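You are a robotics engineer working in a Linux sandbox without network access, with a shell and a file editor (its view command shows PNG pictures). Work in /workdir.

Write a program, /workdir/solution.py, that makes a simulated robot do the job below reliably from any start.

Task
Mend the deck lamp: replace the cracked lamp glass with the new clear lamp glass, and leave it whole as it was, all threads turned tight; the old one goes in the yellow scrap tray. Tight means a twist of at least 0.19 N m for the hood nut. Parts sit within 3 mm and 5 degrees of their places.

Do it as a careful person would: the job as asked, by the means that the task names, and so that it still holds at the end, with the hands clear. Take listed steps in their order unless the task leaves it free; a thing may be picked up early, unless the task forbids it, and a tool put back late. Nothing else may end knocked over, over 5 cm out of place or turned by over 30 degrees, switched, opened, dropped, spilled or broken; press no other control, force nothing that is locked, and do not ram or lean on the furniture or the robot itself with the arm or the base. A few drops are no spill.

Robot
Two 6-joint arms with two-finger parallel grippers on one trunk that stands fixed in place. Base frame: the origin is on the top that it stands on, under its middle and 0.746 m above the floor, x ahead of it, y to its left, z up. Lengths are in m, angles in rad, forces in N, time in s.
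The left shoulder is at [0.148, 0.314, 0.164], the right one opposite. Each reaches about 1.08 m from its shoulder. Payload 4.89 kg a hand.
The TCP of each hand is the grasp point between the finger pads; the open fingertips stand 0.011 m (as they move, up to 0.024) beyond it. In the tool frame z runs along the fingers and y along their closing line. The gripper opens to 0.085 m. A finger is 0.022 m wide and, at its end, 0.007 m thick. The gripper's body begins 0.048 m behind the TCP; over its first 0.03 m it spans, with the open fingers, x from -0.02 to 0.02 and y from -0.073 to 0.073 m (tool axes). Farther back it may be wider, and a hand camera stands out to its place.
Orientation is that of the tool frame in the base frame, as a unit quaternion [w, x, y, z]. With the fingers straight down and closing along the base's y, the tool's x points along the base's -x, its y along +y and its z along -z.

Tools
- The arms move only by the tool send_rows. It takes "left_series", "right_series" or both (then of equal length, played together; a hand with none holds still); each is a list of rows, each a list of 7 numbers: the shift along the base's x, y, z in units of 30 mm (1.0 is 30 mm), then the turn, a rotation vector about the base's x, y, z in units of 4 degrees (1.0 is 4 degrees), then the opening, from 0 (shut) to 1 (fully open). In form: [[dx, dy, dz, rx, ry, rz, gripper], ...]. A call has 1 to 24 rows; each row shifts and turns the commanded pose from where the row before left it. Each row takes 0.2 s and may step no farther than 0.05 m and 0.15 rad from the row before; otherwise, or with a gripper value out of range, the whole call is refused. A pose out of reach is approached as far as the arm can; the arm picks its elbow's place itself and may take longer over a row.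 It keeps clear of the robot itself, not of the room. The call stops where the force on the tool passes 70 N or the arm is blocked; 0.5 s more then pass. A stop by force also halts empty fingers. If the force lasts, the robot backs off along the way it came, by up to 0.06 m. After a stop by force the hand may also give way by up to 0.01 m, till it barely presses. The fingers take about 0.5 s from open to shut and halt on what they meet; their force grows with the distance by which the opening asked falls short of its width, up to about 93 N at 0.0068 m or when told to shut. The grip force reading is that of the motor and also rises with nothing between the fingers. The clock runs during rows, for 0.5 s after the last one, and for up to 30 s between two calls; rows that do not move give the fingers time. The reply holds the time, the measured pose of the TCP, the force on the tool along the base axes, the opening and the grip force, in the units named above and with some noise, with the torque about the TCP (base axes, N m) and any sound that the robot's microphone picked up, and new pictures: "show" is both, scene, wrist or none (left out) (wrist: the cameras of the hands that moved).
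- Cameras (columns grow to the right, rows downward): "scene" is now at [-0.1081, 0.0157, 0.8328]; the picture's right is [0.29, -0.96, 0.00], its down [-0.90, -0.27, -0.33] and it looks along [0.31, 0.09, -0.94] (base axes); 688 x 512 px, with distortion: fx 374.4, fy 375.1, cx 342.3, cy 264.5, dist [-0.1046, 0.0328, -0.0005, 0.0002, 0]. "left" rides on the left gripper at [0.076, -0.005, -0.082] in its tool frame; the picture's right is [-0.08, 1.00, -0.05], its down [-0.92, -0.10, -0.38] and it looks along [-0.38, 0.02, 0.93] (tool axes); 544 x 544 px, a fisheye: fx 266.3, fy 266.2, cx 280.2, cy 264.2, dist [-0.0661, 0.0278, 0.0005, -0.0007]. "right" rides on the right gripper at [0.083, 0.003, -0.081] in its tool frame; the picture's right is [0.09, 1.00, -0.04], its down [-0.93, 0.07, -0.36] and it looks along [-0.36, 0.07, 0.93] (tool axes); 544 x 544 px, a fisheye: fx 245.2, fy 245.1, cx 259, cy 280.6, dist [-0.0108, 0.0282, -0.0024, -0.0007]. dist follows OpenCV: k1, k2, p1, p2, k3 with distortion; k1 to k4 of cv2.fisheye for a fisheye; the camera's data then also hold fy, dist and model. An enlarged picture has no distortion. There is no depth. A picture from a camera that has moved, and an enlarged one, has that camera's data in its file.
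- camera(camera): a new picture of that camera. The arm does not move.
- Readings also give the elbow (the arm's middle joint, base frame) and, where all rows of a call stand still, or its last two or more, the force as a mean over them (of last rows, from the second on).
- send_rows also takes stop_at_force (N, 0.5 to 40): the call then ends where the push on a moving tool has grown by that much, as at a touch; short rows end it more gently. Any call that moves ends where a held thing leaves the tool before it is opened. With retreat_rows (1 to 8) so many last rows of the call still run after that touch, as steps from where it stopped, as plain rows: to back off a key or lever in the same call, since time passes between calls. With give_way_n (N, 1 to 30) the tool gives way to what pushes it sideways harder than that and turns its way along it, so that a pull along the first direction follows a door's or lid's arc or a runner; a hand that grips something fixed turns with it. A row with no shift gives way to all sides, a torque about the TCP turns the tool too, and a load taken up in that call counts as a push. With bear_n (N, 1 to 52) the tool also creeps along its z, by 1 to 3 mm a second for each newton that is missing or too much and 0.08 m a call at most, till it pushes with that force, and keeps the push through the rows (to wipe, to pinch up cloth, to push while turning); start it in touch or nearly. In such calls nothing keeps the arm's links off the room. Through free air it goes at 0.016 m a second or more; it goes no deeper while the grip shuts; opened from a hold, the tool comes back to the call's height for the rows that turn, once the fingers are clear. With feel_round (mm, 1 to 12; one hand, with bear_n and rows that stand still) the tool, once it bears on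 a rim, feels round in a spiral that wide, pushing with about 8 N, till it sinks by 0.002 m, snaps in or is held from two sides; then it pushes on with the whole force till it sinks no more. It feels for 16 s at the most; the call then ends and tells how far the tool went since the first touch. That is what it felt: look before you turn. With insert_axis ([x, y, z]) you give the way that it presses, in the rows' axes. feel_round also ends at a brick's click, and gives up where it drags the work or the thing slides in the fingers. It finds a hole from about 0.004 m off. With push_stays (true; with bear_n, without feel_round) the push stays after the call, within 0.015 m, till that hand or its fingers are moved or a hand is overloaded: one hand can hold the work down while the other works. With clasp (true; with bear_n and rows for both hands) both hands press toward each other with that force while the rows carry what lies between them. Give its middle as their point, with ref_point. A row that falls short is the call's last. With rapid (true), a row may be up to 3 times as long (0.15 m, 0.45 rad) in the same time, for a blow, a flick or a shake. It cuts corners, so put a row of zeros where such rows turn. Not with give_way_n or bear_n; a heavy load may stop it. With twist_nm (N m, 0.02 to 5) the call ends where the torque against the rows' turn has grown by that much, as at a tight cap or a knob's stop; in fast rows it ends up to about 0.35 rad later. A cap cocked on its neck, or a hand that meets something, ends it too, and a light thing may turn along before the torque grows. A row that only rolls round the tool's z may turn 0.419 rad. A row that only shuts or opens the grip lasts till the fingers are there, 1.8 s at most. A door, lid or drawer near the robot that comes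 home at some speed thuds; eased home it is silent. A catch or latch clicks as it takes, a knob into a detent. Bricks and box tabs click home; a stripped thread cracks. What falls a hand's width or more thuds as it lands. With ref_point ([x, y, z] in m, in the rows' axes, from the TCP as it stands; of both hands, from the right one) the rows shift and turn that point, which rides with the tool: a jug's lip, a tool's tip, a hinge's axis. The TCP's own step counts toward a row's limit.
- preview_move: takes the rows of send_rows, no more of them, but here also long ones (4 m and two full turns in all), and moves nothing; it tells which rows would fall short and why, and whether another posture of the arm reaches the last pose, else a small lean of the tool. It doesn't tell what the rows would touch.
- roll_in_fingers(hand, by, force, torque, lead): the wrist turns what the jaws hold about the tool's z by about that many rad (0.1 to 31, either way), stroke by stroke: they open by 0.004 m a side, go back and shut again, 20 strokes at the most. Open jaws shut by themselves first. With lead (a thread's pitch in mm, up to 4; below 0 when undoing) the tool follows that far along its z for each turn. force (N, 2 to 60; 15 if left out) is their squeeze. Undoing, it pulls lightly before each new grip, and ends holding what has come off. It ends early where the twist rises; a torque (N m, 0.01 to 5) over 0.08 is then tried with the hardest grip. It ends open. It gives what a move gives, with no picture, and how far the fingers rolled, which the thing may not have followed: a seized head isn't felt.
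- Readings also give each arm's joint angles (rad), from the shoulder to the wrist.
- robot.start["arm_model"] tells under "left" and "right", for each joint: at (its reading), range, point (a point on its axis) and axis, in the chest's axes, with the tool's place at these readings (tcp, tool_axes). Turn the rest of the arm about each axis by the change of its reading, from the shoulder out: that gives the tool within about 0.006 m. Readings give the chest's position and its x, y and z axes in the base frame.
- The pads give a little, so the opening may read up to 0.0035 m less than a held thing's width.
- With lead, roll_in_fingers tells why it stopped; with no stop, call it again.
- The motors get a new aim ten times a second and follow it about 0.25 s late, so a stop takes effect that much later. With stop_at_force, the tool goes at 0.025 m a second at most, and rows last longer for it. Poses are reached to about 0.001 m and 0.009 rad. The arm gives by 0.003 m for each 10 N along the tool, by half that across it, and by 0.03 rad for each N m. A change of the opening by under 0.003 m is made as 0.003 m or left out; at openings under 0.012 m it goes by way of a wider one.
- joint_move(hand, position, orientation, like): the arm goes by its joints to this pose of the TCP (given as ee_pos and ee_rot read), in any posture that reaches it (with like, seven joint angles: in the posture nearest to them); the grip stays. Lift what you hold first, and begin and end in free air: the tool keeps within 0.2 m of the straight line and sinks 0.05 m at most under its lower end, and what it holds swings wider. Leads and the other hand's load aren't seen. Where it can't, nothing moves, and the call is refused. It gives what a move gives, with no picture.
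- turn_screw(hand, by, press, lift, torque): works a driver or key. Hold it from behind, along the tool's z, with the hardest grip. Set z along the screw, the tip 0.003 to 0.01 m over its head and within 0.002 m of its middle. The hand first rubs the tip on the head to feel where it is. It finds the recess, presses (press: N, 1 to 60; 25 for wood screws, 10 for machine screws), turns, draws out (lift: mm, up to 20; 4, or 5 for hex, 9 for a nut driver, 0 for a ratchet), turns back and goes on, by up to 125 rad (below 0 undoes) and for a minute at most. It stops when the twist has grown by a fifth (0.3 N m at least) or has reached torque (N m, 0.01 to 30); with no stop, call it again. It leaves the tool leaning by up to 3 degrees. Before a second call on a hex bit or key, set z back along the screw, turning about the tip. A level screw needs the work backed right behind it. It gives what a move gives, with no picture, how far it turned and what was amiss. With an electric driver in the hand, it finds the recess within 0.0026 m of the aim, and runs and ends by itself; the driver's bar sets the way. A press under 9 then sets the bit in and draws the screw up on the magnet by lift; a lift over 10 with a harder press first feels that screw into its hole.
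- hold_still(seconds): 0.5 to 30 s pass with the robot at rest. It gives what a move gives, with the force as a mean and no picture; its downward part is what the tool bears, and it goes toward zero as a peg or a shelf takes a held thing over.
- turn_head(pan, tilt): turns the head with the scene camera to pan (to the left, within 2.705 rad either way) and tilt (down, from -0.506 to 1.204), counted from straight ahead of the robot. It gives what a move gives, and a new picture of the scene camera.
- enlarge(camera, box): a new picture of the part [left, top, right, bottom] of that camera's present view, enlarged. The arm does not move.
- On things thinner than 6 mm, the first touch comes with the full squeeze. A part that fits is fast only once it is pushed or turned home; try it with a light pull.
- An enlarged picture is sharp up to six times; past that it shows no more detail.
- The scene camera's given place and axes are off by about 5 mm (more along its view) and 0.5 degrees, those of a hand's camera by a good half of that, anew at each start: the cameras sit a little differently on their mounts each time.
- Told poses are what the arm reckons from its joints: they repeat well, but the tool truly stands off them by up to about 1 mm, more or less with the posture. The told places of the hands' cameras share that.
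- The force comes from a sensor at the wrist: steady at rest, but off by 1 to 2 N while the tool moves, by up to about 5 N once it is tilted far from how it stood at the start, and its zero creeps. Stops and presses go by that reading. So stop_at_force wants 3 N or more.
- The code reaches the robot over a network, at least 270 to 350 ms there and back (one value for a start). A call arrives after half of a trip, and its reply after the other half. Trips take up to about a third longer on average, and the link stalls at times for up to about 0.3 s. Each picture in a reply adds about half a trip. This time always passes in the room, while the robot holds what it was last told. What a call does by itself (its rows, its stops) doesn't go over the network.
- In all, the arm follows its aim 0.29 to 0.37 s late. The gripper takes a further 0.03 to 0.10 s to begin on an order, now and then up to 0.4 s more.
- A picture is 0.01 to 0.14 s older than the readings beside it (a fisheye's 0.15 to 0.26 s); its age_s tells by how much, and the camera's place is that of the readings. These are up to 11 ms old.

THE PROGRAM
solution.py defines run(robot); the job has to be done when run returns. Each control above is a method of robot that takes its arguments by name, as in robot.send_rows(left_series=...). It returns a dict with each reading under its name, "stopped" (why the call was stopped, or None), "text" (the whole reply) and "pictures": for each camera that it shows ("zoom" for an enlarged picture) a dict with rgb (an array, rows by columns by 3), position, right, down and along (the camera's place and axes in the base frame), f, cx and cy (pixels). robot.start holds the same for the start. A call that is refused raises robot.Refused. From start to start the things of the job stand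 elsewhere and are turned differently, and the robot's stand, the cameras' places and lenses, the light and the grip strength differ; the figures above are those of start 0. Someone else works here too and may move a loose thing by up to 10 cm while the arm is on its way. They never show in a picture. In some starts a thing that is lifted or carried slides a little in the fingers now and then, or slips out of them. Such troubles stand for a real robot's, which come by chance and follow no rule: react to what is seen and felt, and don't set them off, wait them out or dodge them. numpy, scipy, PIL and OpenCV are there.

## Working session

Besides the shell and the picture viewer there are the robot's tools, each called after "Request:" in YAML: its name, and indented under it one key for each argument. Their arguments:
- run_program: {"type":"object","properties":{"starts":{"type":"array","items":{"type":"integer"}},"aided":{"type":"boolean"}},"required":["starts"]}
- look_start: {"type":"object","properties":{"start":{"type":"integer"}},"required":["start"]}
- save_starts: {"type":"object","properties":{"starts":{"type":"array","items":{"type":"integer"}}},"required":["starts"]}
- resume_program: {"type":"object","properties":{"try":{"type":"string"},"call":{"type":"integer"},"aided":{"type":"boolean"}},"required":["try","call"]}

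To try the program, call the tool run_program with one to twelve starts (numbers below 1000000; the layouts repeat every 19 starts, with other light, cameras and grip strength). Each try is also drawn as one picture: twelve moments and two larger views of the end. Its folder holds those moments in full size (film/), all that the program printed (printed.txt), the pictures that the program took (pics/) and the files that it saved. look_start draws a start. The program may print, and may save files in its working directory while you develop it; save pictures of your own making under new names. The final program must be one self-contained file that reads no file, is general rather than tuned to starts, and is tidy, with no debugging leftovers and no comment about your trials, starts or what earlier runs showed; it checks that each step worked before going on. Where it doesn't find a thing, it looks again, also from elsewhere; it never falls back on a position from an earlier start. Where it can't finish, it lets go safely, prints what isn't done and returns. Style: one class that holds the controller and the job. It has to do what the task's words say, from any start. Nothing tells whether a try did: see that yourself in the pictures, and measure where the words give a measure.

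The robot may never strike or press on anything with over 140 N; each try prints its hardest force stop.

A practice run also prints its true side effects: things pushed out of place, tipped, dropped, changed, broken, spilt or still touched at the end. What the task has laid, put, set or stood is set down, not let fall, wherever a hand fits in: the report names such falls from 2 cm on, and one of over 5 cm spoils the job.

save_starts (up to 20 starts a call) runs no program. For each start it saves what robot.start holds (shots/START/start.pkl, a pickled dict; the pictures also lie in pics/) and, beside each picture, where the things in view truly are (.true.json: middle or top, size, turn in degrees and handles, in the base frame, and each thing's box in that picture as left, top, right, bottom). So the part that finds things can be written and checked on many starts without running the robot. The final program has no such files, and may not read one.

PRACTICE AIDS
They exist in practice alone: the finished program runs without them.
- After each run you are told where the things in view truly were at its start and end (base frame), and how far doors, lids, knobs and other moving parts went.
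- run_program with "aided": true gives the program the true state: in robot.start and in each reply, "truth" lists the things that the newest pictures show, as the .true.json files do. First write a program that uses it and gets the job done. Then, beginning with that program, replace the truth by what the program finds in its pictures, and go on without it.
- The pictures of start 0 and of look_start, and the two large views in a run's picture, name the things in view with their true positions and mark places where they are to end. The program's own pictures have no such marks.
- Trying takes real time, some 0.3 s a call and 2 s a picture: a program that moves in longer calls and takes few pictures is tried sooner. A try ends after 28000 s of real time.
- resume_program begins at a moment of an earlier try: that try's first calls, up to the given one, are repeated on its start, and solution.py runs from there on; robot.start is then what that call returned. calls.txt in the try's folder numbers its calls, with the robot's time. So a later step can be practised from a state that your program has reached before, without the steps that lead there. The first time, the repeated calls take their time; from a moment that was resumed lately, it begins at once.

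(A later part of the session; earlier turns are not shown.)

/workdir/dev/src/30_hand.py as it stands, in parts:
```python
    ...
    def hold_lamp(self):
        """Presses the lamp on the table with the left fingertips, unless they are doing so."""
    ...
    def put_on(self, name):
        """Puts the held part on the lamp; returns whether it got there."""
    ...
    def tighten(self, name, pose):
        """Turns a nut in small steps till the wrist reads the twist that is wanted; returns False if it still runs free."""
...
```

```bash
cd /workdir; cat > dev/sl.sh <<'E'
#!/bin/bash
# short log
sed 's/stopped in row/STOP/; s/(right hand): the//; s/(left hand): the//; s/screw_down\.//g; s/tighten.tighten/tighten/; s/hold_lamp.hold_lamp/hold/; s/put_on.put_on/put_on/; s/force on the tool changed.*/touch/; s/torque grew.*/TWIST/; s/ a\[[^]]* 0.0 0.0\] s[0-9.]*//; s/ \[[ 0-9.-]*\] F/ F/; s/  */ /g'
E
chmod +x dev/sl.sh; for s in 22 24; do echo "#### $s"; sed -n '/=== 11/,/Traceback/p' runs/030_start$s/log.txt | dev/sl.sh | awk 'NR<14 || NR>52' | head -75; done
```

```text
#### 22
=== 11 screw on the right nut
245 [529] hold.open l p[-186.8 345.2 693.0] y-131.3 F[ 1.2 0.2 -0.5] T-0.01 w0.0 g68 
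246 [535] hold.travel l p[25.0 117.0 212.2] y-73.2 F[ 2.5 0.6 -0.7] T-0.08 w0.0 g66 
247 [538] hold.travel l p[76.2 84.9 76.8] y-77.7 F[ 3.5 0.5 -0.9] T-0.22 w0.0 g67 
248 [540] hold.shift l p[76.2 84.8 76.8] y-77.8 F[ 3.2 0.5 -0.8] T-0.23 w0.0 g67 
249 [542] hold.shift l p[76.3 84.9 65.9] y-77.8 F[3.4 0.7 0. ] T-0.28 w0.0 g67 STOP 8 touch
250 [544] hold.press.shift l p[76.1 85.0 65.5] y-78.1 F[ 3.2 1.8 16.6] T-0.24 w0.0 g67 
251 [545] hold.press.shift l p[76.0 85.1 65.4] y-78.2 F[ 4. 1.8 21.3] T-0.33 w0.0 g67 
 HOLD [-1.662 0.173 0.006 -0.435 2.411 0.349]
252 [547] surround.open r p[138.9 55.0 228.4] y-179.8 F[-0.4 -0.3 -0.9] T0.03 w41.6 g0 
253 [552] surround.travel r p[199.8 -79.4 54.7] y89.8 F[ 0.2 -0.4 0.3] T0.05 w41.6 g0 
254 FIND NUT r ok 0.80 [200.0 -79.4 13.6] d[-0.1 -0.1 0.2] err[0.0 0.6 0.6] y132 t0
255 [554] surround.travel r p[199.3 -79.3 47.3] y89.8 F[-0.4 0.4 0.7] T0.05 w41.6 g0 
293 [646] turn.sight_nut.open r p[137.6 -7.1 166.4] y43.0 F[-0.4 -0.2 0. ] T0.03 w35.2 g0 
294 FIND NUT r ok 0.83 [137.6 -7.2 152.9] d[0.2 -0.5 -0.3] err[-0.4 -0.2 -0.1] y2 t0
295 [650] turn r p[137.7 -7.1 166.1] y43.0 F[-0.4 0.2 -0.1] T0.06 w26.9 g18 
296 [655] turn r p[137.6 -7.3 165.7] y42.9 F[-0.4 -0.5 0.3] T0.06 w26.9 g15 
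297 [659] turn r p[137.4 -7.6 165.0] y42.9 F[-0.4 -0.4 0.6] T0.05 w25.9 g12 
298 [664] turn r p[137.2 -7.7 164.6] y43.0 F[-1. -0.9 -0.5] T0.08 w25.3 g4 
299 [665] turn.sight_nut.open r p[137.2 -7.7 164.6] y43.0 F[-0.7 -0.7 -0.3] T0.05 w35.2 g0 
300 FIND NUT r ok 0.79 [137.4 -7.7 152.0] d[-0.3 -0.5 0.1] err[-0.6 0.3 1.0] y-22 t0
301 [670] turn r p[137.2 -7.8 164.3] y42.9 F[-0.1 -0.2 -2.8] T0.06 w25.0 g5 
302 [674] turn r p[137.2 -7.8 164.5] y42.9 F[-1.1 0.1 -0.1] T0.06 w25.9 g13 
303 [676] turn.sight_nut.open r p[137.2 -7.8 164.5] y43.0 F[-0.9 0.1 0. ] T0.05 w35.2 g0 
304 FIND NUT r ok 0.82 [137.2 -7.7 151.4] d[-0.2 -0.0 -0.1] err[0.2 0.3 0.4] y150 t0
305 [679] turn r p[137.1 -8.0 164.4] y139.0 F[-0.6 -2. 1.2] T0.06 w26.2 g14 
306 [685] turn r p[137.1 -8.0 164.1] y42.9 F[0.1 0. 0.1] T0.07 w26.2 g14 
307 [686] turn.sight_nut.open r p[137.1 -8.0 164.1] y42.9 F[0.1 0. 0.2] T0.04 w34.9 g0 
308 FIND NUT r ok 0.80 [136.9 -7.9 151.2] d[-0.2 -0.2 0.1] err[-0.1 0.1 0.2] y54 t0
309 [690] turn r p[137.1 -8.1 164.0] y139.1 F[-0.5 -0.4 0.6] T0.06 w26.9 g18 
310 [694] turn r p[136.8 -7.9 164.0] y75.6 F[ 0. 0.8 -0.2] T0.19 w25.9 g22 STOP 16 held thing left the tool; the comm
 L [-0.1 0.1 0. ]
311 [695] turn.sight_nut.open r p[136.8 -7.9 164.0] y75.6 F[-0.2 0.4 -0.1] T0.05 w35.2 g0 
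 TRUEMOVED clear lamp glass [0.138 0.052 0.088] [0.156 0.049 0.088]
 TRUEMOVED lamp hood [0.139 0.051 0.154] [0.156 0.048 0.154]
 TRUEMOVED deck lamp [0.139 0.052 0.074] [0.156 0.049 0.074]
312 FIND NUT r ok 0.80 [136.7 -7.9 151.2] d[-0.2 0.1 0.3] err[-0.3 0.1 0.2] y14 t0
313 [698] hold.press.shift l p[75.8 84.9 59.1] y-78.1 F[ 3. 0.7 -0.8] T-0.19 w0.0 g66 
314 [700] hold.press.shift l p[75.4 85.3 54.3] y-78.1 F[1.6 1.8 3.3] T-0.21 w0.0 g67 
315 [701] hold.press.shift l p[75.0 85.3 48.8] y-78.1 F[2.2 1.3 2.6] T-0.25 w0.0 g67 
316 [703] hold.press.shift l p[73.7 86.1 46.0] y-78.4 F[-0.9 2.5 8. ] T-0.19 w0.0 g67 
317 [705] hold.press.shift l p[72.4 86.6 43.3] y-78.3 F[-1.1 3.4 11.3] T-0.24 w0.0 g73 
318 [706] hold.press.shift l p[71.7 87.9 41.0] y-78.5 F[-2.4 3.2 13.4] T-0.21 w0.0 g74 
 HOLD [-1.686 0.172 -0.021 -0.427 2.432 0.375]
 SWING [ 46. 136.]
321 [709] tighten r p[136.6 -7.5 164.1] y135.6 F[-0.3 -0.6 0.2] T0.04 w35.2 g0 
322 [710] tighten r p[136.9 -7.4 164.4] y135.5 F[0.8 0.4 0.5] T0.0 w26.2 g20 
323 [711] tighten.shift r p[136.7 -8.2 164.5] y132.7 F[0.2 0.1 0.8] T0.06 w25.9 g18 
324 [713] tighten.shift r p[136.7 -7.7 164.5] y129.6 F[0.2 1.5 0.3] T0.1 w25.6 g14 
325 [714] tighten.shift r p[136.9 -7.7 164.5] y126.9 F[-0.1 0.2 -0.2] T0.11 w25.3 g13 
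326 [715] tighten.shift r p[136.7 -7.7 164.5] y123.9 F[-0.7 0.2 0.2] T0.19 w25.0 g13 
327 [716] tighten.shift r p[136.5 -7.3 164.4] y121.0 F[-1.2 0. 0.6] T0.17 w25.0 g12 
328 [717] tighten.sight_nut.open r p[136.5 -7.3 164.4] y120.5 F[-0.5 -0.7 0.5] T0.04 w35.5 g0 
 TRUEMOVED clear lamp glass [0.156 0.049 0.088] [0.167 0.04 0.088]
 TRUEMOVED lamp hood [0.156 0.048 0.154] [0.167 0.039 0.154]
 TRUEMOVED deck lamp [0.156 0.049 0.074] [0.167 0.041 0.074]
329 FIND NUT r NONE 0.19 [140.7 -11.9 148.2] d[4.0 -4.0 -3.0] err[-2.3 3.1 -2.8] y9 t0
330 [720] tighten.sight_nut.shift r p[136.3 -8.0 193.7] y120.5 F[ 0.5 0. -0.9] T0.04 w35.5 g0 
 L [-0.2 0.5 0.7]
331 [722] tighten.sight_nut.surround.open r p[136.3 -8.1 193.6] y120.5 F[ 0.5 0. -0.9] T0.04 w41.6 g0 
332 [724] tighten.sight_nut.surround.travel r p[136.4 -8.2 192.6] y89.6 F[-0.8 -1. -0.7] T0.03 w41.6 g0 
333 FIND NUT r ok 0.85 [142.6 -14.4 151.0] d[5.9 -6.6 0.1] err[-0.4 0.6 -0.0] y9 t0
334 [725] tighten.sight_nut.surround.travel r p[142.8 -14.6 185.1] y92.3 F[-0.4 -0.4 0.2] T0.06 w41.6 g0 
335 [727] sight_nut.surround.line.shift r p[142.8 -14.4 164.1] y92.3 F[-0.6 -0.7 -0.1] T0.06 w41.6 g0 
336 FIND NUT r ok 0.81 [142.7 -14.2 151.3] d[0.2 0.2 0.4] err[-0.3 0.8 0.3] y9 t0
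337 [730] tighten r p[142.8 -14.5 164.3] y135.8 F[-0.1 -0.3 1.4] T0.06 w35.5 g0 
338 [731] tighten r p[142.7 -14.7 164.6] y135.7 F[-0. -0.4 1.1] T0.03 w26.9 g41 
339 [732] tighten.shift r p[142.5 -14.5 164.6] y132.8 F[-0.7 0.6 0.6] T0.19 w26.9 g41 
340 [733] tighten.shift r p[142.9 -14.6 164.5] y129.9 F[-0.8 -0.3 1.1] T0.2 w26.9 g41 
 L [-0.1 0.2 0.3]
341 [734] tighten.shift r p[142.8 -14.5 164.5] y127.1 F[-1.3 0. 1.2] T0.19 w26.9 g41 
342 [736] tighten.shift r p[142.6 -14.4 164.5] y123.9 F[-1.7 -0.8 0. ] T0.2 w26.9 g41 
343 [737] tighten.shift r p[142.5 -14.3 164.5] y120.9 F[-0.9 -0.6 1.7] T0.17 w26.9 g41 
344 [738] tighten.sight_nut.open r p[143.3 -14.6 164.4] y120.4 F[-0.3 -0.2 -0. ] T0.04 w35.5 g0 
 TRUEMOVED clear lamp glass [0.167 0.04 0.088] [0.179 0.033 0.088]
#### 24
=== 11 screw on the right nut
255 [600] hold.open l p[-186.3 345.5 692.6] y-131.5 F[0.2 0.6 0.1] T0.02 w0.0 g47 
256 [607] hold.travel l p[-200.2 196.6 99.9] y-135.3 F[ 0.6 0.1 -0.7] T-0.07 w0.0 g48 
257 [610] hold.travel l p[85.6 76.7 72.2] y-82.0 F[ 0.8 0.3 -2.6] T-0.11 w0.0 g48 
258 [611] hold.shift l p[85.9 76.9 72.3] y-82.1 F[ 1. 0. -2.7] T-0.09 w0.0 g47 
259 [614] hold.shift l p[85.6 76.7 60.5] y-82.1 F[ 1.4 0.6 -1.8] T-0.18 w0.0 g48 STOP 9 touch
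260 [616] hold.press.shift l p[85.4 76.8 60.1] y-82.3 F[ 1. 0.4 15.3] T-0.15 w0.0 g47 
261 [618] hold.press.shift l p[85.4 76.9 60.0] y-82.3 F[ 1.6 0.6 18.9] T-0.17 w0.0 g48 
 HOLD [-1.584 0.164 -0.005 -0.552 2.315 0.159]
262 [619] surround.open r p[141.7 43.8 212.7] y169.1 F[ 0. 0.4 -0.6] T0.0 w39.5 g0 
263 [623] surround.travel r p[295.5 -240.3 49.7] y90.0 F[ 0.1 0.5 -0.3] T0.01 w39.5 g0 
264 FIND NUT r ok 0.82 [296.2 -240.1 8.8] d[0.3 -0.2 0.5] err[0.2 -0.1 -0.2] y-16 t0
265 [625] surround.travel r p[295.8 -240.0 42.7] y90.0 F[0.4 0.7 0.2] T0.02 w39.5 g0 
304 [718] turn r p[137.5 -11.8 155.9] y36.4 F[-0.3 0.7 0.1] T0.03 w23.7 g16 
305 [722] turn r p[137.9 -12.0 155.5] y36.4 F[-0.3 0.7 0.1] T0.04 w23.7 g15 
306 [727] turn r p[138.3 -11.5 155.0] y36.5 F[ 1.1 -0.3 0.1] T0.05 w23.7 g16 
307 [728] turn.sight_nut.open r p[137.3 -11.7 155.2] y36.5 F[ 0.2 0.3 -0.1] T0.03 w33.3 g0 
308 FIND NUT r ok 0.79 [138.2 -11.8 140.2] d[0.5 -0.0 0.1] err[0.2 0.2 0.2] y148 t0
309 [733] turn r p[138.2 -12.0 154.8] y36.5 F[ 0.6 0.3 -0.1] T0.01 w23.7 g15 
310 [737] turn r p[138.6 -11.8 154.5] y36.4 F[ 0.6 0. -0.1] T0.01 w23.7 g16 
 L [0.3 0.9 0.9]
311 [742] turn r p[138.8 -11.7 154.3] y36.5 F[-0.2 0.6 0.1] T0.04 w23.7 g16 
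312 [746] turn r p[138.7 -11.9 154.0] y36.1 F[0.3 0.5 0.1] T0.02 w23.7 g16 
313 [748] turn.sight_nut.open r p[138.7 -11.9 154.0] y36.1 F[0.3 0.4 0. ] T0.01 w33.3 g0 
314 FIND NUT r ok 0.78 [138.8 -12.1 139.2] d[0.6 -0.3 0.0] err[-0.2 -0.1 0.2] y148 t0
315 [751] turn r p[138.9 -11.4 153.9] y132.5 F[0.6 0.7 0.7] T0.02 w24.4 g12 
316 [757] turn r p[139.3 -11.6 153.4] y36.3 F[0.1 0.7 0. ] T0.04 w23.7 g15 
317 [758] turn.sight_nut.open r p[139.3 -11.6 153.3] y36.3 F[-0.1 0.9 -0. ] T0.02 w33.3 g0 
318 FIND NUT r ok 0.77 [139.4 -11.8 138.7] d[0.6 0.3 -0.2] err[0.4 0.2 -0.3] y59 t0
319 [762] turn r p[139.5 -11.6 153.9] y132.4 F[0.2 0.6 0.5] T0.0 w24.4 g19 
320 [768] turn r p[139.3 -11.7 153.6] y36.4 F[0.1 0.7 0. ] T0.03 w23.7 g16 
 L [0.5 0.8 0.8]
321 [769] turn.sight_nut.open r p[139.3 -11.7 153.6] y36.4 F[-0.1 0.6 -0.1] T0.01 w33.3 g0 
322 FIND NUT r ok 0.78 [139.7 -11.7 138.6] d[0.3 0.1 0.1] err[-0.3 0.3 0.6] y-31 t0
323 [774] turn r p[139.3 -11.9 153.5] y132.5 F[0.1 0.5 0.2] T0.02 w24.4 g19 
324 [780] turn r p[140.0 -11.9 153.3] y36.7 F[-1. -0.8 0.5] T0.02 w23.7 g16 
325 [781] turn.sight_nut.open r p[140.0 -12.0 153.2] y36.7 F[-0.4 0.2 0.1] T0.02 w33.3 g0 
326 FIND NUT r ok 0.78 [140.3 -11.6 138.5] d[0.7 0.1 0.2] err[0.3 0.4 0.5] y-121 t0
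327 [785] turn r p[140.9 -11.8 153.7] y132.7 F[-0.2 0.2 -0.3] T-0.01 w24.4 g19 
328 [792] turn r p[140.5 -11.3 153.7] y36.8 F[-1. 1.4 -0.1] T0.11 w23.7 g16 
329 [794] turn.sight_nut.open r p[140.5 -11.3 153.6] y36.8 F[-0.3 0.9 -0.2] T0.01 w33.3 g0 
 TRUEMOVED clear lamp glass [0.144 0.045 0.079] [0.189 0.019 0.079]
 TRUEMOVED lamp hood [0.144 0.044 0.141] [0.189 0.018 0.141]
 TRUEMOVED deck lamp [0.145 0.045 0.066] [0.189 0.018 0.066]
330 FIND NUT r ok 0.80 [140.5 -11.0 138.4] d[0.2 0.6 0.1] err[-0.5 0.0 0.4] y150 t0
331 [796] hold.press.shift l p[85.4 76.9 53.7] y-82.4 F[ 1. 0.5 -2.5] T-0.11 w0.0 g48 
332 [798] hold.press.shift l p[85.4 76.9 47.3] y-82.4 F[ 1.3 0.9 -3. ] T-0.18 w0.0 g47 
333 [800] hold.press.shift l p[85.5 77.7 41.9] y-82.4 F[ 1.2 1.1 -2.5] T-0.17 w0.0 g48 
334 [802] hold.press.shift l p[85.5 77.9 35.6] y-82.4 F[ 1.5 0.5 -2.6] T-0.16 w0.0 g47 
335 [804] hold.press.shift l p[85.3 77.8 29.5] y-82.4 F[ 1. 0.5 -2.6] T-0.11 w0.0 g48 
336 [805] hold.press.shift l p[85.4 77.7 23.4] y-82.4 F[ 1.2 0.8 -2.5] T-0.16 w0.0 g47 
337 [808] hold.let_lamp_go.shift l p[86.1 77.8 45.3] y-82.4 F[ 1. 0.3 -3. ] T-0.11 w0.0 g48 
338 [809] tighten.hold.open l p[86.1 77.8 45.2] y-82.4 F[ 1.1 0.4 -2.9] T-0.13 w0.0 g47 
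339 [811] tighten.hold.travel l p[87.9 76.7 72.9] y-84.3 F[ 0.8 0.7 -2.8] T-0.15 w0.0 g48 
340 [812] tighten.hold.shift l p[87.9 76.7 72.8] y-84.1 F[ 0.9 0.9 -2.9] T-0.19 w0.0 g48 
341 [816] tighten.hold.shift l p[87.7 76.5 51.8] y-84.1 F[ 1.4 0.9 -2.4] T-0.17 w0.0 g47 
342 [818] hold.let_lamp_go.shift l p[87.8 76.6 73.1] y-84.1 F[ 0.9 0.6 -3.3] T-0.14 w0.0 g47 
343 [819] tighten.hold.open l p[87.8 76.6 73.0] y-84.1 F[ 0.7 0.6 -3.1] T-0.15 w0.0 g47 
344 [820] tighten.hold.travel l p[87.5 76.0 72.9] y-81.4 F[ 1.6 1. -2.3] T-0.21 w0.0 g47 
345 [822] tighten.hold.shift l p[87.6 76.0 73.0] y-81.5 F[ 1.5 1.1 -2.5] T-0.23 w0.0 g48 
346 [825] tighten.hold.shift l p[87.5 75.8 51.6] y-81.5 F[ 1. 1. -2.3] T-0.16 w0.0 g48 
347 [828] hold.let_lamp_go.shift l p[87.5 75.7 73.4] y-81.5 F[ 1.3 1.4 -2.8] T-0.25 w0.0 g48 
348 [829] tighten.hold.open l p[87.5 75.7 73.3] y-81.5 F[ 1.4 1.2 -2.8] T-0.24 w0.0 g47 
349 [830] tighten.hold.travel l p[88.8 78.3 73.6] y-85.5 F[ 1.5 0.9 -2.6] T-0.2 w0.0 g47 
350 [832] tighten.hold.shift l p[88.7 78.2 73.5] y-85.5 F[ 1.4 0.7 -2.6] T-0.16 w0.0 g48 
351 [835] tighten.hold.shift l p[88.6 78.2 51.2] y-85.5 F[ 1.9 0.1 -2.7] T-0.12 w0.0 g47 
352 [837] hold.let_lamp_go.shift l p[88.5 78.3 73.2] y-85.5 F[ 1. 0.9 -3.1] T-0.19 w0.0 g48 
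353 [838] tighten.hold.open l p[88.5 78.3 73.1] y-85.5 F[ 1. 0.9 -3.2] T-0.17 w0.0 g48 
354 [840] tighten.hold.travel l p[88.2 75.4 73.3] y-80.3 F[ 1.3 1. -2.6] T-0.19 w0.0 g47 
355 [842] tighten.hold.shift l p[88.2 75.3 73.2] y-80.3 F[ 1.3 0.8 -2.6] T-0.18 w0.0 g47 
356 [845] tighten.hold.shift l p[88.2 75.1 51.5] y-80.3 F[ 1.2 0.7 -2.5] T-0.14 w0.0 g47 
Traceback (most recent call last):
```

```bash
cd /workdir; for s in 7 22 24 21 29 25; do echo "#### $s"; awk '/^===/{printf "\n%s: ",$2} /HOLD/{printf "H "} /^ +L /{sub(/^ +L \[ */,""); sub(/\]/,""); printf "%d:%s ",n,$3} /^[0-9]+ /{n=$1}' runs/030_start$s/log.txt | grep -v ": $"; done; sed -n '/=== 11/,/Traceback/p' runs/030_start22/log.txt | dev/sl.sh | awk 'NR>=14 && NR<=52'
```

```text
#### 7

4: H 60:19.2 70:19.1 80:19. 90:19.2 100:18.4 110:0.8 
5: H 130:21.8 140:22.2 160:22.4 170:22.5 
6: 180:1.4 
7: 200:-0.1 210:0.2 
11: H 270:21.5 280:21.5 300:-0.3 310:-0.6 320:-0.8 340:-1.3 H 
12: H 390:1.5 410:1.3 420:1.1 430:1.2 H 450:21.5 
13: H 470:21.5 
14: 480:21.8 
#### 22

4: H 100:-0.2 
5: H 160:-0.6 
6: 170:-0.8 180:-1.1 
7: 190:-0.8 
8: 200:-0.7 
11: H 260:22.4 280:1.6 290:-0.1 310:0. H 330:0.7 340:0.3 350:0.4 360:0.4 370:0.3 
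#### 24

4: H 100:20.8 
5: H 110:22.6 170:1.8 
6: 180:1.6 
7: 190:0.1 200:0.1 
11: H 270:22.2 300:1.6 310:0.9 320:0.8 H 
#### 21

4: H 60:21.4 90:22. 100:22.3 
5: H 130:22.3 140:22. 150:22.3 160:22.1 170:22.2 180:22.2 190:1.9 
6: 200:2.1 
7: 210:0.4 
11: H 280:22.2 300:1.6 310:0.7 320:0.5 330:0.4 340:0.5 H 
#### 29

4: H 80:21.7 90:21.8 100:21.8 110:1.7 120:2.1 
5: H 130:21.8 190:1.8 
6: 200:1.8 
7: 210:0.5 
11: H 280:21.2 300:1.7 310:1.3 320:1.4 330:1.1 340:1.1 350:0.1 H 380:0.1 
#### 25

4: H 50:19.1 60:19. 70:19.1 80:19.1 90:18.9 100:18.8 110:18.7 
5: H 130:19.8 140:19.5 150:19.4 160:19.6 H 170:19.3 190:19.1 200:18.9 210:18.9 220:18.8 230:18.3 
6: 240:1.1 
7: 250:1. 
11: H 320:20.2 350:0.7 370:0.4 380:0.5 390:0.4 H 400:22.9 410:22.9 
12: H 430:22.7 460:0.9 480:0.8 490:0.7 500:0.8 520:0.6 H 540:22.9 
13: H 
256 [556] surround.line.shift r p[199.6 -79.0 26.0] y89.8 F[ 0. -0.2 0. ] T0.05 w41.6 g0 
257 FIND NUT r ok 0.80 [199.9 -79.4 13.4] d[-0.2 -0.0 -0.2] err[-0.1 0.6 0.4] y132 t0
258 [558] lift r p[199.5 -79.1 26.0] y89.8 F[-0.2 -0.1 0.3] T0.06 w26.9 g32 
259 [560] lift.shift r p[199.5 -79.4 34.0] y89.8 F[-0.4 0.1 -0.9] T0.03 w26.9 g33 
260 [561] lift.shift r p[199.5 -79.4 46.1] y89.8 F[-0.7 0. -0.7] T0.02 w26.9 g33 
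 L [ 0.6 1.5 22.4]
261 [564] put_on.carry.travel r p[137.5 -5.3 205.6] y90.3 F[ 0. -0.9 -1.7] T0.03 w26.9 g33 
262 FIND NUT r ok 0.79 [137.3 -5.5 192.6] a[-89.7 -0.2 0.1] s0.970 d[-0.5 0.1 -0.3] err[-0.7 0.5 0.6] y132 t0
263 FIND HOODED_LAMP r ok 0.38 [138.3 55.5 -2.3] d[0.2 0.3 0.0] err[-0.7 0.5 -0.1] y-90 t0
264 FIND POST r ok 0.73 [139.0 -5.1 149.9] d[-0.2 0.0 0.0] 
265 [567] put_on.lower.line.shift r p[138.5 -5.0 205.9] y90.6 F[-0.2 -0.6 -0.8] T0.03 w26.9 g33 
266 [569] put_on.lower.line.shift r p[138.4 -4.9 179.0] y90.9 F[-0.2 -0.2 0. ] T0.04 w26.9 g33 
267 [572] put_on.lower.shift r p[138.8 -5.2 169.3] y90.8 F[ 0.4 -0.9 -0.3] T0.04 w26.9 g33 STOP 9 touch
268 [573] put_on.release.open r p[138.8 -5.2 169.3] y90.8 F[-0.4 -0.4 0. ] T0.04 w36.8 g0 
269 [574] sight_nut.open r p[138.8 -5.2 169.3] y90.8 F[-0.6 -0.3 0.1] T0.05 w36.8 g0 
270 FIND NUT r ok 0.81 [138.7 -5.5 156.6] d[-0.2 -0.4 0.0] err[-0.3 0.5 0.6] y133 t0
 SWING [ 43. 139.]
273 [578] turn r p[138.8 -5.1 169.4] y138.6 F[ 0.1 -0.2 0.1] T0.04 w26.9 g19 
274 [584] turn r p[138.7 -5.2 169.1] y42.7 F[-0.9 -0.5 -0.3] T0.05 w26.9 g18 
275 [587] turn.sight_nut.open r p[138.9 -5.2 169.9] y42.7 F[ 0.1 -0.2 -0.3] T0.04 w35.2 g0 
276 FIND NUT r ok 0.81 [138.4 -5.5 156.1] d[-0.3 -0.0 -0.2] err[-0.6 0.5 0.1] y37 t0
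277 [591] turn r p[138.9 -5.1 169.5] y42.8 F[ 0.1 -1.1 -0.5] T0.06 w26.2 g14 
278 [596] turn r p[138.4 -5.3 168.9] y42.8 F[-1.1 -1.2 -1.1] T0.05 w25.3 g10 
279 [600] turn r p[138.7 -5.2 168.5] y42.6 F[-0.8 -0.6 -0.1] T0.05 w25.0 g6 
280 [604] turn r p[138.3 -5.7 169.0] y42.8 F[-0.5 -0.2 0.1] T0.01 w26.2 g24 STOP 13 held thing left the tool; the comm
 L [-0.4 0.1 1.6]
281 [606] turn.sight_nut.open r p[138.3 -5.7 168.9] y43.0 F[-0.6 0.1 -0.1] T0.03 w35.5 g0 
282 FIND NUT r ok 0.82 [137.6 -6.0 155.2] d[-0.8 -0.5 0.2] err[-0.4 -0.0 0.2] y32 t0
283 [611] turn r p[137.9 -6.1 167.6] y42.7 F[-0.2 -0.5 -0.2] T0.06 w25.6 g20 
284 [615] turn r p[138.0 -6.3 167.7] y42.6 F[ 0. -0.8 -0.4] T0.06 w25.0 g8 
285 [620] turn r p[138.2 -5.7 167.2] y42.7 F[-0.7 0.3 -0.3] T0.02 w25.6 g9 STOP 13 held thing left the tool; the comm
286 [624] turn r p[137.7 -6.2 166.4] y42.6 F[-0.7 -0.5 -3.2] T0.06 w25.0 g5 
287 [626] turn.sight_nut.open r p[137.8 -6.3 166.4] y42.7 F[-0.4 -0.4 0.4] T0.04 w34.9 g0 
288 FIND NUT r ok 0.85 [137.5 -6.7 154.3] d[-0.2 -0.6 0.2] err[-0.5 0.3 0.3] y20 t0
289 [631] turn r p[137.2 -6.7 166.8] y42.6 F[ 0.3 -0.7 -0.4] T0.06 w25.0 g3 STOP 13 held thing left the tool; the comm
290 [636] turn r p[137.6 -7.1 166.9] y42.9 F[-0.5 0.7 0.9] T0.05 w25.9 g23 
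 L [-0.1 0.9 -0.1]
291 [640] turn r p[137.5 -7.3 166.4] y42.9 F[-0.1 -1. 0. ] T0.07 w26.2 g15 
292 [644] turn r p[137.6 -7.1 166.4] y43.0 F[-0.1 -0.2 0.2] T0.06 w26.9 g18 
```

```bash
cd /workdir/dev; wc -l src/*.py; cat src/00_head.py src/05_init.py src/10_arm.py
```

```text
   55 src/00_head.py
  131 src/01_shapes.py
   33 src/02_parts.py
   67 src/05_init.py
  230 src/10_arm.py
  195 src/20_eye.py
  390 src/30_hand.py
  191 src/40_job.py
 1292 total
"""Mends the deck lamp: nuts and hood off, cracked glass to the tray, clear glass in, hood and nuts on."""
from contextlib import suppress
from functools import partial

import cv2
import numpy as np
from scipy import ndimage
from scipy.optimize import least_squares
from scipy.sparse.csgraph import dijkstra
from scipy.spatial.distance import cdist
from scipy.spatial.transform import Rotation

TIGHT = .32          # N m on a nut, well above the 0.19 that is asked for
HOLD_FORCE = 22.0    # N with which the left hand presses the lamp on the table
SQUEEZES = (.004, .006, .007, .008, .01)    # m by which the jaws are asked into a nut, if it slips in them
SCRAP_LEAN = .26     # rad by which the hand leans on the cracked glass, to reach a tray close to the shoulder
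UP = np.array([0.0, 0.0, 1.0])
DEG = np.pi / 180
SIDE = {"left": -1.0, "right": 1.0}
AXES = ("right", "down", "along")
REST = {"left": np.array([-2.3, .12, .77, 0, np.pi / 2, 0]), "right": np.array([0, .2, .62, 0, np.pi / 2, 0])}
CELL = .004
GRID = np.stack(np.meshgrid(np.arange(-.2, .8, CELL), np.arange(-.8, .8, CELL), 0, indexing="ij"), -1)[:, :, 0]
MAST = np.vstack([np.c_[np.linspace([-.015, 0, .1], [-.155, 0, .8], 28), np.full(28, .027)],
                  np.c_[np.linspace([-.12, 0, .085], [.04, 0, .085], 6), np.full(6, .038)],
                  [[-.13, 0, .87, .09]]])


def unit(v):
    return v / np.linalg.norm(v, axis=-1, keepdims=True)


def dot(a, b):
    return (a * b).sum(-1)


def level(angle):
    """The level unit vector at this angle from the base's x."""
    return np.stack([np.cos(angle), np.sin(angle), np.zeros_like(angle)], -1)


def spin(vector):
    return Rotation.from_rotvec(vector).as_matrix()


def down(yaw, lean=0.0):
    """Tool axes with the fingers down, turned by yaw and leaning about the closing line."""
    return spin(yaw * UP) @ np.diag([-1.0, 1.0, -1.0]) @ spin([0, lean, 0])


def tips(width):
    """How far the fingertips stand beyond the TCP at this opening."""
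    return np.sqrt(.0575 ** 2 - (width / 2 - .0055) ** 2) - .033


class LampJob:
    def __init__(self, robot):
        self.robot, self.now = robot, robot.start
        self.random = np.random.default_rng(0)
        self.width = {hand: self.now[hand + "_gripper_width"] for hand in SIDE}
        self.squeeze = {hand: 0.0 for hand in SIDE}
        self.load = {hand: [] for hand in SIDE}
        self.aim = {hand: self.pose(hand) for hand in SIDE}
        self.first_pose = self.pose()
        self.lenses = dict(robot.start["pictures"])
        self.mount = {"scene": np.zeros(6), "right": np.zeros(6)}
        self.table, self.size = 0.0, 1.0
        self.leaflet = np.array([[-1, 0, 0, -2.0]])
        self.walls = np.array([[-1, 0, 0, -2.0], [0, -1, 0, -.72], [0, 1, 0, -.72]])
        self.posts = None           # the tips of the lamp's right and left post
        self.tray = None            # the tray's outline
        self.bare = None            # the cells of GRID that show the table
        self.fitted = {*NUTS, "hood", "cracked glass"}
        self.loose = {}             # poses of the parts that are not on the lamp
        self.held = None            # the part in the right hand: name, place and axes in the tool frame
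        self.unloaded = None        # the left hand's force reading from before it pressed on the lamp

    # ---------------------------------------------------------------- what is where

    def measure(self, name, key):
        return np.array(KINDS[name.split()[-1]][key]) * self.size / 1000

    def shape(self, name):
        return NUTTED_HOOD if name == "hood" and self.fitted >= set(NUTS) else KINDS[name.split()[-1]]["shape"]

    def lamp(self):
        dx, dy, _ = self.posts[1] - self.posts[0]
        return np.array([*self.posts.mean(0)[:2], self.table, np.arctan2(-dx, dy), 0, 0, self.size])

    def set_lamp(self, pose):
        self.posts = pose[:3] + np.array([(0, -POST_Y, POST_Z), (0, POST_Y, POST_Z)]) @ frame(pose).T * pose[6] / 1000

    def seat(self, name):
        """The pose of a part when it is home on the lamp."""
        pose = self.lamp()
        pose[2] += self.measure(name, "seat")
        if name in NUTS:
            pose[:2] = self.posts[NUTS.index(name), :2]
        return pose

    def place(self, name):
        return self.seat(name) if name in self.fitted else self.loose[name]

    def pillars(self, name, pose):
        return [(*(pose[:3] + y * level(pose[3] + np.pi / 2))[:2], r, pose[2] + top)
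                for y, r, top in self.measure(name, "pillars")]

    def things(self):
        """What stands on the table, as upright pillars (x, y, radius, top)."""
        things, s = {"mast": [(0, 0, .055, .03)]}, self.size
        if self.posts is not None:
            lamp = self.lamp()
            things["tank"] = [(*lamp[:2], .081 * s, self.table + .047 * s)]
            things["fittings"] = [(*(lamp[:3] + .0575 * s * level(lamp[3]))[:2], .01, self.table + .055 * s),
                                  (*lamp[:2], .018, self.table + .09 * s)]
            things["posts"] = [(x, y, .008, z) for x, y, z in self.posts]
            things.update({name: self.pillars(name, self.place(name)) for name in (*sorted(self.fitted), *self.loose)})
        if self.tray is not None:
            centre, radius = cv2.minEnclosingCircle(self.tray)
            things["tray"] = [(*centre, radius, self.table + .033)]
        return things

    # ---------------------------------------------------------------- arm geometry

    @staticmethod
    def posture(hand, p, R):
        """Tool poses as (heading, wrist reach, wrist height, wrist pitch, wrist bend, roll)."""
        side, z = SIDE[hand], R[..., 2]
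        w = p - .242 * z - [.06, -.42 * side, .164]
        with np.errstate(invalid="ignore"):
            heading = np.arctan2(w[..., 1], w[..., 0]) - side * np.arcsin(.134 / np.hypot(w[..., 0], w[..., 1]))
        u, n = level(heading), side * level(heading + np.pi / 2)
        pitch = np.arctan2(-dot(z, u), -z[..., 2])
        a = np.cos(pitch)[..., None] * u - np.sin(pitch)[..., None] * UP
        w = w - .1 * a
        roll = side * np.arctan2(dot(R[..., 0], np.cross(a, z)), -dot(R[..., 0], a))
        return np.stack([heading, dot(w, u), w[..., 2], pitch, np.arccos(np.clip(dot(z, n), -1, 1)), roll], -1)

    @staticmethod
    def links(hand, postures):
        """The tool's pose, whether the joints allow it, and the arm's links as rods."""
        side = SIDE[hand]
        heading, reach, height, pitch, bend, roll = (postures[..., i, None] for i in range(6))
        u, n = level(heading[..., 0]), side * level(heading[..., 0] + np.pi / 2)
        with np.errstate(invalid="ignore"):
            fold = np.arccos((reach ** 2 + height ** 2 - .425 ** 2 - .392 ** 2) / (2 * .425 * .392))
        lean = np.arctan2(reach, height) - np.arctan2(.392 * np.sin(fold), .425 + .392 * np.cos(fold))
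        shoulder = np.array([.06, -.42 * side, .164]) + 0 * u
        elbow = shoulder + .007 * n + .425 * (np.sin(lean) * u + np.cos(lean) * UP)
        wrist = shoulder + .007 * n + reach * u + height * UP
        a = np.cos(pitch) * u - np.sin(pitch) * UP
        flange = wrist + .127 * n + .1 * a
        z = np.cos(bend) * n - np.sin(bend) * (np.sin(pitch) * u + np.cos(pitch) * UP)
        x = np.sin(side * roll) * np.cross(a, z) - np.cos(roll) * a
        joints = np.concatenate([heading, lean, fold, lean + fold - pitch, bend, roll], -1)
        allowed = ((joints > [-2.9, -1.6, .3, -1.1, .4, -3.0]) & (joints < [2.9, 1.9, 2.76, 4.7, 2.72, 3.0])).all(-1)
        allowed &= np.hypot(reach, np.maximum(height + .08, 0))[..., 0] > .167
        rods = [(shoulder - .1 * UP, shoulder + .02 * UP, .065, 3), (shoulder + .05 * n, shoulder + .13 * n, .06, 3),
                (shoulder + .13 * n, elbow + .13 * n, .087, 10), (elbow + .013 * n, elbow + .133 * n, .058, 3),
                (elbow, wrist + .04 * (wrist - elbow), .055, 10), (wrist - .01 * n, wrist + .12 * n, .042, 4),
                (flange - .11 * a, flange - .04 * a, .042, 2), (flange - .02 * z, flange + .135 * z, .042, 5)]
        return flange + .242 * z, np.stack([x, np.cross(z, x), z], -1), allowed, rods

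    def balls(self, hand, postures, width=None, load=None):
        """The arm, the hand and its load as balls: centres, radii and whether the joints allow it."""
        p, R, allowed, rods = self.links(hand, postures)
        half = (self.width[hand] if width is None else width) / 2
        end = tips(2 * half)
        tool = [(0, 0, -.07, .032), (.081, 0, -.104, .03), (.05, 0, -.12, .025), (-.045, 0, -.09, .02), (-.045, 0, -.12, .02)]
        for y, z, r in ((.05, -.072, .027), (half / 2 + .035, -.048, .021), (half + .015, -.026, .018),
                        (half + .003, end - .027, .013), (half + .001, end - .009, .012)):
            tool += [(0, y, z, r), (0, -y, z, r)]
        tool = np.array(tool + list(self.load[hand] if load is None else load))
        centres = [np.linspace(a, b, count, axis=-2) for a, b, _, count in rods]
        centres.append(p[..., None, :] + np.einsum("...ij,kj->...ki", R, tool[:, :3]))
        radii = [np.full(count, r) for _, _, r, count in rods] + [tool[:, 3]]
        return np.concatenate(centres, -2), np.concatenate(radii), allowed

    def gaps(self, hand, postures, width=None, load=None, skip=(), other=None):
        """Distances [posture, ball, obstacle]; the obstacles end with the pillars of the known things."""
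        centres, radii, allowed = self.balls(hand, postures, width, load)
        flat = centres.reshape(-1, 3)
        if other is None:
            mate = "left" if hand == "right" else "right"
            other = np.column_stack(self.balls(mate, self.stance(mate))[:2])
        own = np.ones(centres.shape[:2])
        for first, near in ((29, slice(0, 16)), (40, slice(0, 30))):
            apart = np.linalg.norm(centres[:, first:, None] - centres[:, None, near], axis=-1) - radii[near]
            own[:, first:] = apart.min(-1)
        pillars = np.array([q for name, group in self.things().items() if name not in skip for q in group])
        beside, above = cdist(flat[:, :2], pillars[:, :2]) - pillars[:, 2], flat[:, 2:] - pillars[:, 3]
        found = np.column_stack([
            own.ravel(), (cdist(flat, other[:, :3]) - other[:, 3]).min(1), (cdist(flat, MAST[:, :3]) - MAST[:, 3]).min(1),
            (flat @ self.leaflet[:, :3].T - self.leaflet[:, 3]).max(1), flat @ self.walls[:, :3].T - self.walls[:, 3],
            flat[:, 2] - self.table,
            np.hypot(np.maximum(beside, 0), np.maximum(above, 0)) + np.minimum(np.maximum(beside, above), 0)])
        found = found.reshape(*centres.shape[:2], -1) - radii[:, None]
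        found[:, :3] = 1
        found[~allowed] = -1
        return found

    def room(self, hand, poses, **options):
        """The least clearance at each of these tool poses, with the table left out."""
        postures = self.posture(hand, np.array([p for p, _ in poses]), np.array([R for _, R in poses]))
        found = self.gaps(hand, postures, **options)
        found[:, 51:, 4 + len(self.walls)] = 1
        return found.min((1, 2))

    def between(self, hand, a, b, step):
        """Postures from a to b, such that nothing on the arm moves much more than a step at a time."""
        centres = self.balls(hand, np.linspace(a, b, 6))[0]
        longest = 5 * np.nan_to_num(np.linalg.norm(np.diff(centres, axis=0), axis=-1)).max()
        return np.linspace(a, b, int(longest / step) + 2)

    def route(self, hand, goal, margin=.018):
        """A short and low chain of postures to the goal that keeps clear of everything, or None."""
        ends = np.array([self.stance(hand), goal])
        at_ends = self.gaps(hand, ends)
        if at_ends[1].min() < -.02:
            return None
        need = np.minimum(at_ends.min(0), margin) - .003
        upright = np.abs(ends[:, 3:5] - [0, np.pi / 2]).max() < .4
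        scatter = np.array([.25, .08, .08, 0, 0, .3] if upright else [.35, .08, .1, .4, .3, .4])
        nodes = np.vstack([ends + [0, 0, rise, 0, 0, 0] for rise in (0, .02, .04, .07, .1, .14, .19, .25)])
        for count in (40, 120, 240):
            extra = ends[0] + self.random.uniform(-.1, 1.1, (count, 1)) * (ends[1] - ends[0])
            extra += self.random.normal(size=(count, 6)) * scatter + [0, 0, .05, 0, 0, 0]
            nodes = np.vstack([nodes, extra])
            nodes = nodes[(self.gaps(hand, nodes) >= need).all((1, 2))]
            p = self.links(hand, nodes)[0]
            cost = cdist(p, p) + .08 * cdist(nodes[:, [0, 3, 4, 5]], nodes[:, [0, 3, 4, 5]]) + .04
            if self.load[hand]:
                cost *= 1 + 4 * (p[:, None, 2] + p[None, :, 2])
            clear = set()
            for _ in range(400):
                before = dijkstra(cost, indices=1, return_predecessors=True)[1]
                if before[0] < 0:
                    break
                chain = [0]
                while chain[-1] != 1:
                    chain.append(before[chain[-1]])
                for i, j in zip(chain, chain[1:]):
                    if (i, j) not in clear and (self.gaps(hand, self.between(hand, nodes[i], nodes[j], .018)) < need).any():
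                        cost[i, j] = cost[j, i] = 0
                        break
                    clear.add((i, j))
                else:
                    return nodes[chain]
        return None

    # ---------------------------------------------------------------- motion

    def call(self, name, **arguments):
        reply = getattr(self.robot, name)(**arguments)
        if "right_ee_pos" in reply:
            self.now = reply
        return reply

    def pose(self, hand="right"):
        w, x, y, z = self.now[hand + "_ee_rot"]
        return np.array(self.now[hand + "_ee_pos"]), Rotation.from_quat([x, y, z, w]).as_matrix()

    def stance(self, hand):
        return self.posture(hand, *self.pose(hand))

    def force(self, hand="right"):
        return np.array(self.now.get(hand + "_mean force", self.now[hand + "_force"]))

    def row(self, hand="right", shift=(0, 0, 0), turn=(0, 0, 0), width=None):
        """One row, from a shift in m, a turn in rad and the opening in m that is to be kept from then on."""
        if width is not None:
            self.width[hand] = float(np.clip(width, 0, .085))
        asked = self.width[hand] - self.squeeze[hand]
        return [*(float(v) / .03 for v in shift), *(float(v) / DEG / 4 for v in turn), float(np.clip(asked / .085, 0, 1))]

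    def send(self, hand, rows, **options):
        """Plays rows and keeps track of the commanded pose; returns why they were stopped, if they were."""
        for i in range(0, len(rows), 24):
            stopped = self.call("send_rows", **{hand + "_series": rows[i:i + 24]}, show="none", **options)["stopped"]
            if stopped:
                self.aim[hand] = self.pose(hand)
                return stopped
            for row in np.array(rows[i:i + 24]):
                p, R = self.aim[hand]
                self.aim[hand] = p + .03 * row[:3], spin(4 * DEG * row[3:6]) @ R
        return ""

    def anchor(self, hand):
        """After a move in free air, the commanded pose lies within the arm's precision of the measured one."""
        (p, R), (here, axes) = self.aim[hand], self.pose(hand)
        turn = Rotation.from_matrix(axes.T @ R).as_rotvec()
        self.aim[hand] = here + axes @ np.clip((p - here) @ axes, -.0006, .0006), axes @ spin(np.clip(turn, -.006, .006))

    def shift(self, hand, by, turn=(0, 0, 0), step=.025, rest=0, **options):
        """A straight move by a shift and a turn."""
        by, turn = np.asarray(by, float), np.asarray(turn, float)
        count = int(max(np.linalg.norm(by) / step, np.linalg.norm(turn) / .12)) + 1
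        return self.send(hand, [self.row(hand, by / count, turn / count)] * count + [self.row(hand)] * rest, **options)

    def line(self, hand, p, R=None, **options):
        """A straight move to a pose in free air."""
        here, axes = self.aim[hand]
        turn = np.zeros(3) if R is None else Rotation.from_matrix(R @ axes.T).as_rotvec()
        stopped = self.shift(hand, p - here, turn, **options)
        self.anchor(hand)
        return stopped

    def rows_along(self, hand, chain):
        rows = []
        for a, b in zip(chain, chain[1:]):
            postures = self.between(hand, a, b, .03 if self.load[hand] else .045)
            postures = np.linspace(a, b, max(len(postures), int(np.abs(b - a)[[0, 3, 4, 5]].max() / .12) + 2))
            p, R = self.links(hand, postures)[:2]
            turns = Rotation.from_matrix(R[1:] @ R[:-1].transpose(0, 2, 1)).as_rotvec()
            for by, turn in zip(np.diff(p, axis=0), turns):
                parts = int(max(np.linalg.norm(by) / .049, np.linalg.norm(turn) / .148)) + 1
                rows += [self.row(hand, by / parts, turn / parts)] * parts
            rows.append(self.row(hand))
        return rows[:-1]

    def travel(self, hand, p, R, needed=True):
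        """Goes to a pose by a clear route; returns whether it got there with what it held."""
        for _ in range(3):
            goal = self.posture(hand, p, R)
            chain = self.route(hand, goal)
            if chain is None:
                chain = self.route(hand, goal, .008)
            if chain is None:
                break
            chain[0] = self.posture(hand, *self.aim[hand])
            stopped = self.send(hand, self.rows_along(hand, chain))
            self.anchor(hand)
            if self.load[hand] and not self.holding():
                return False
            here, axes = self.pose(hand)
            if not stopped and np.linalg.norm(here - p) < .004 and np.abs(axes - R).max() < .03:
                return True
        if needed:
            raise RuntimeError(f"there is no clear way for the {hand} arm")
        return False

    def rest(self, hand):
        """Takes an arm up and out of the scene camera's way; returns whether it still holds what it held."""
        return np.abs(self.stance(hand) - REST[hand]).max() < .03 or self.travel(hand, *self.links(hand, REST[hand])[:2])

    def open(self, width, hand="right"):
        self.squeeze[hand], self.load[hand] = 0.0, []
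        self.send(hand, [self.row(hand, width=width)])

    def holding(self):
        return abs(self.now["right_gripper_width"] - self.width["right"]) < .006 and self.now["right_grasp_force"] > 5
```

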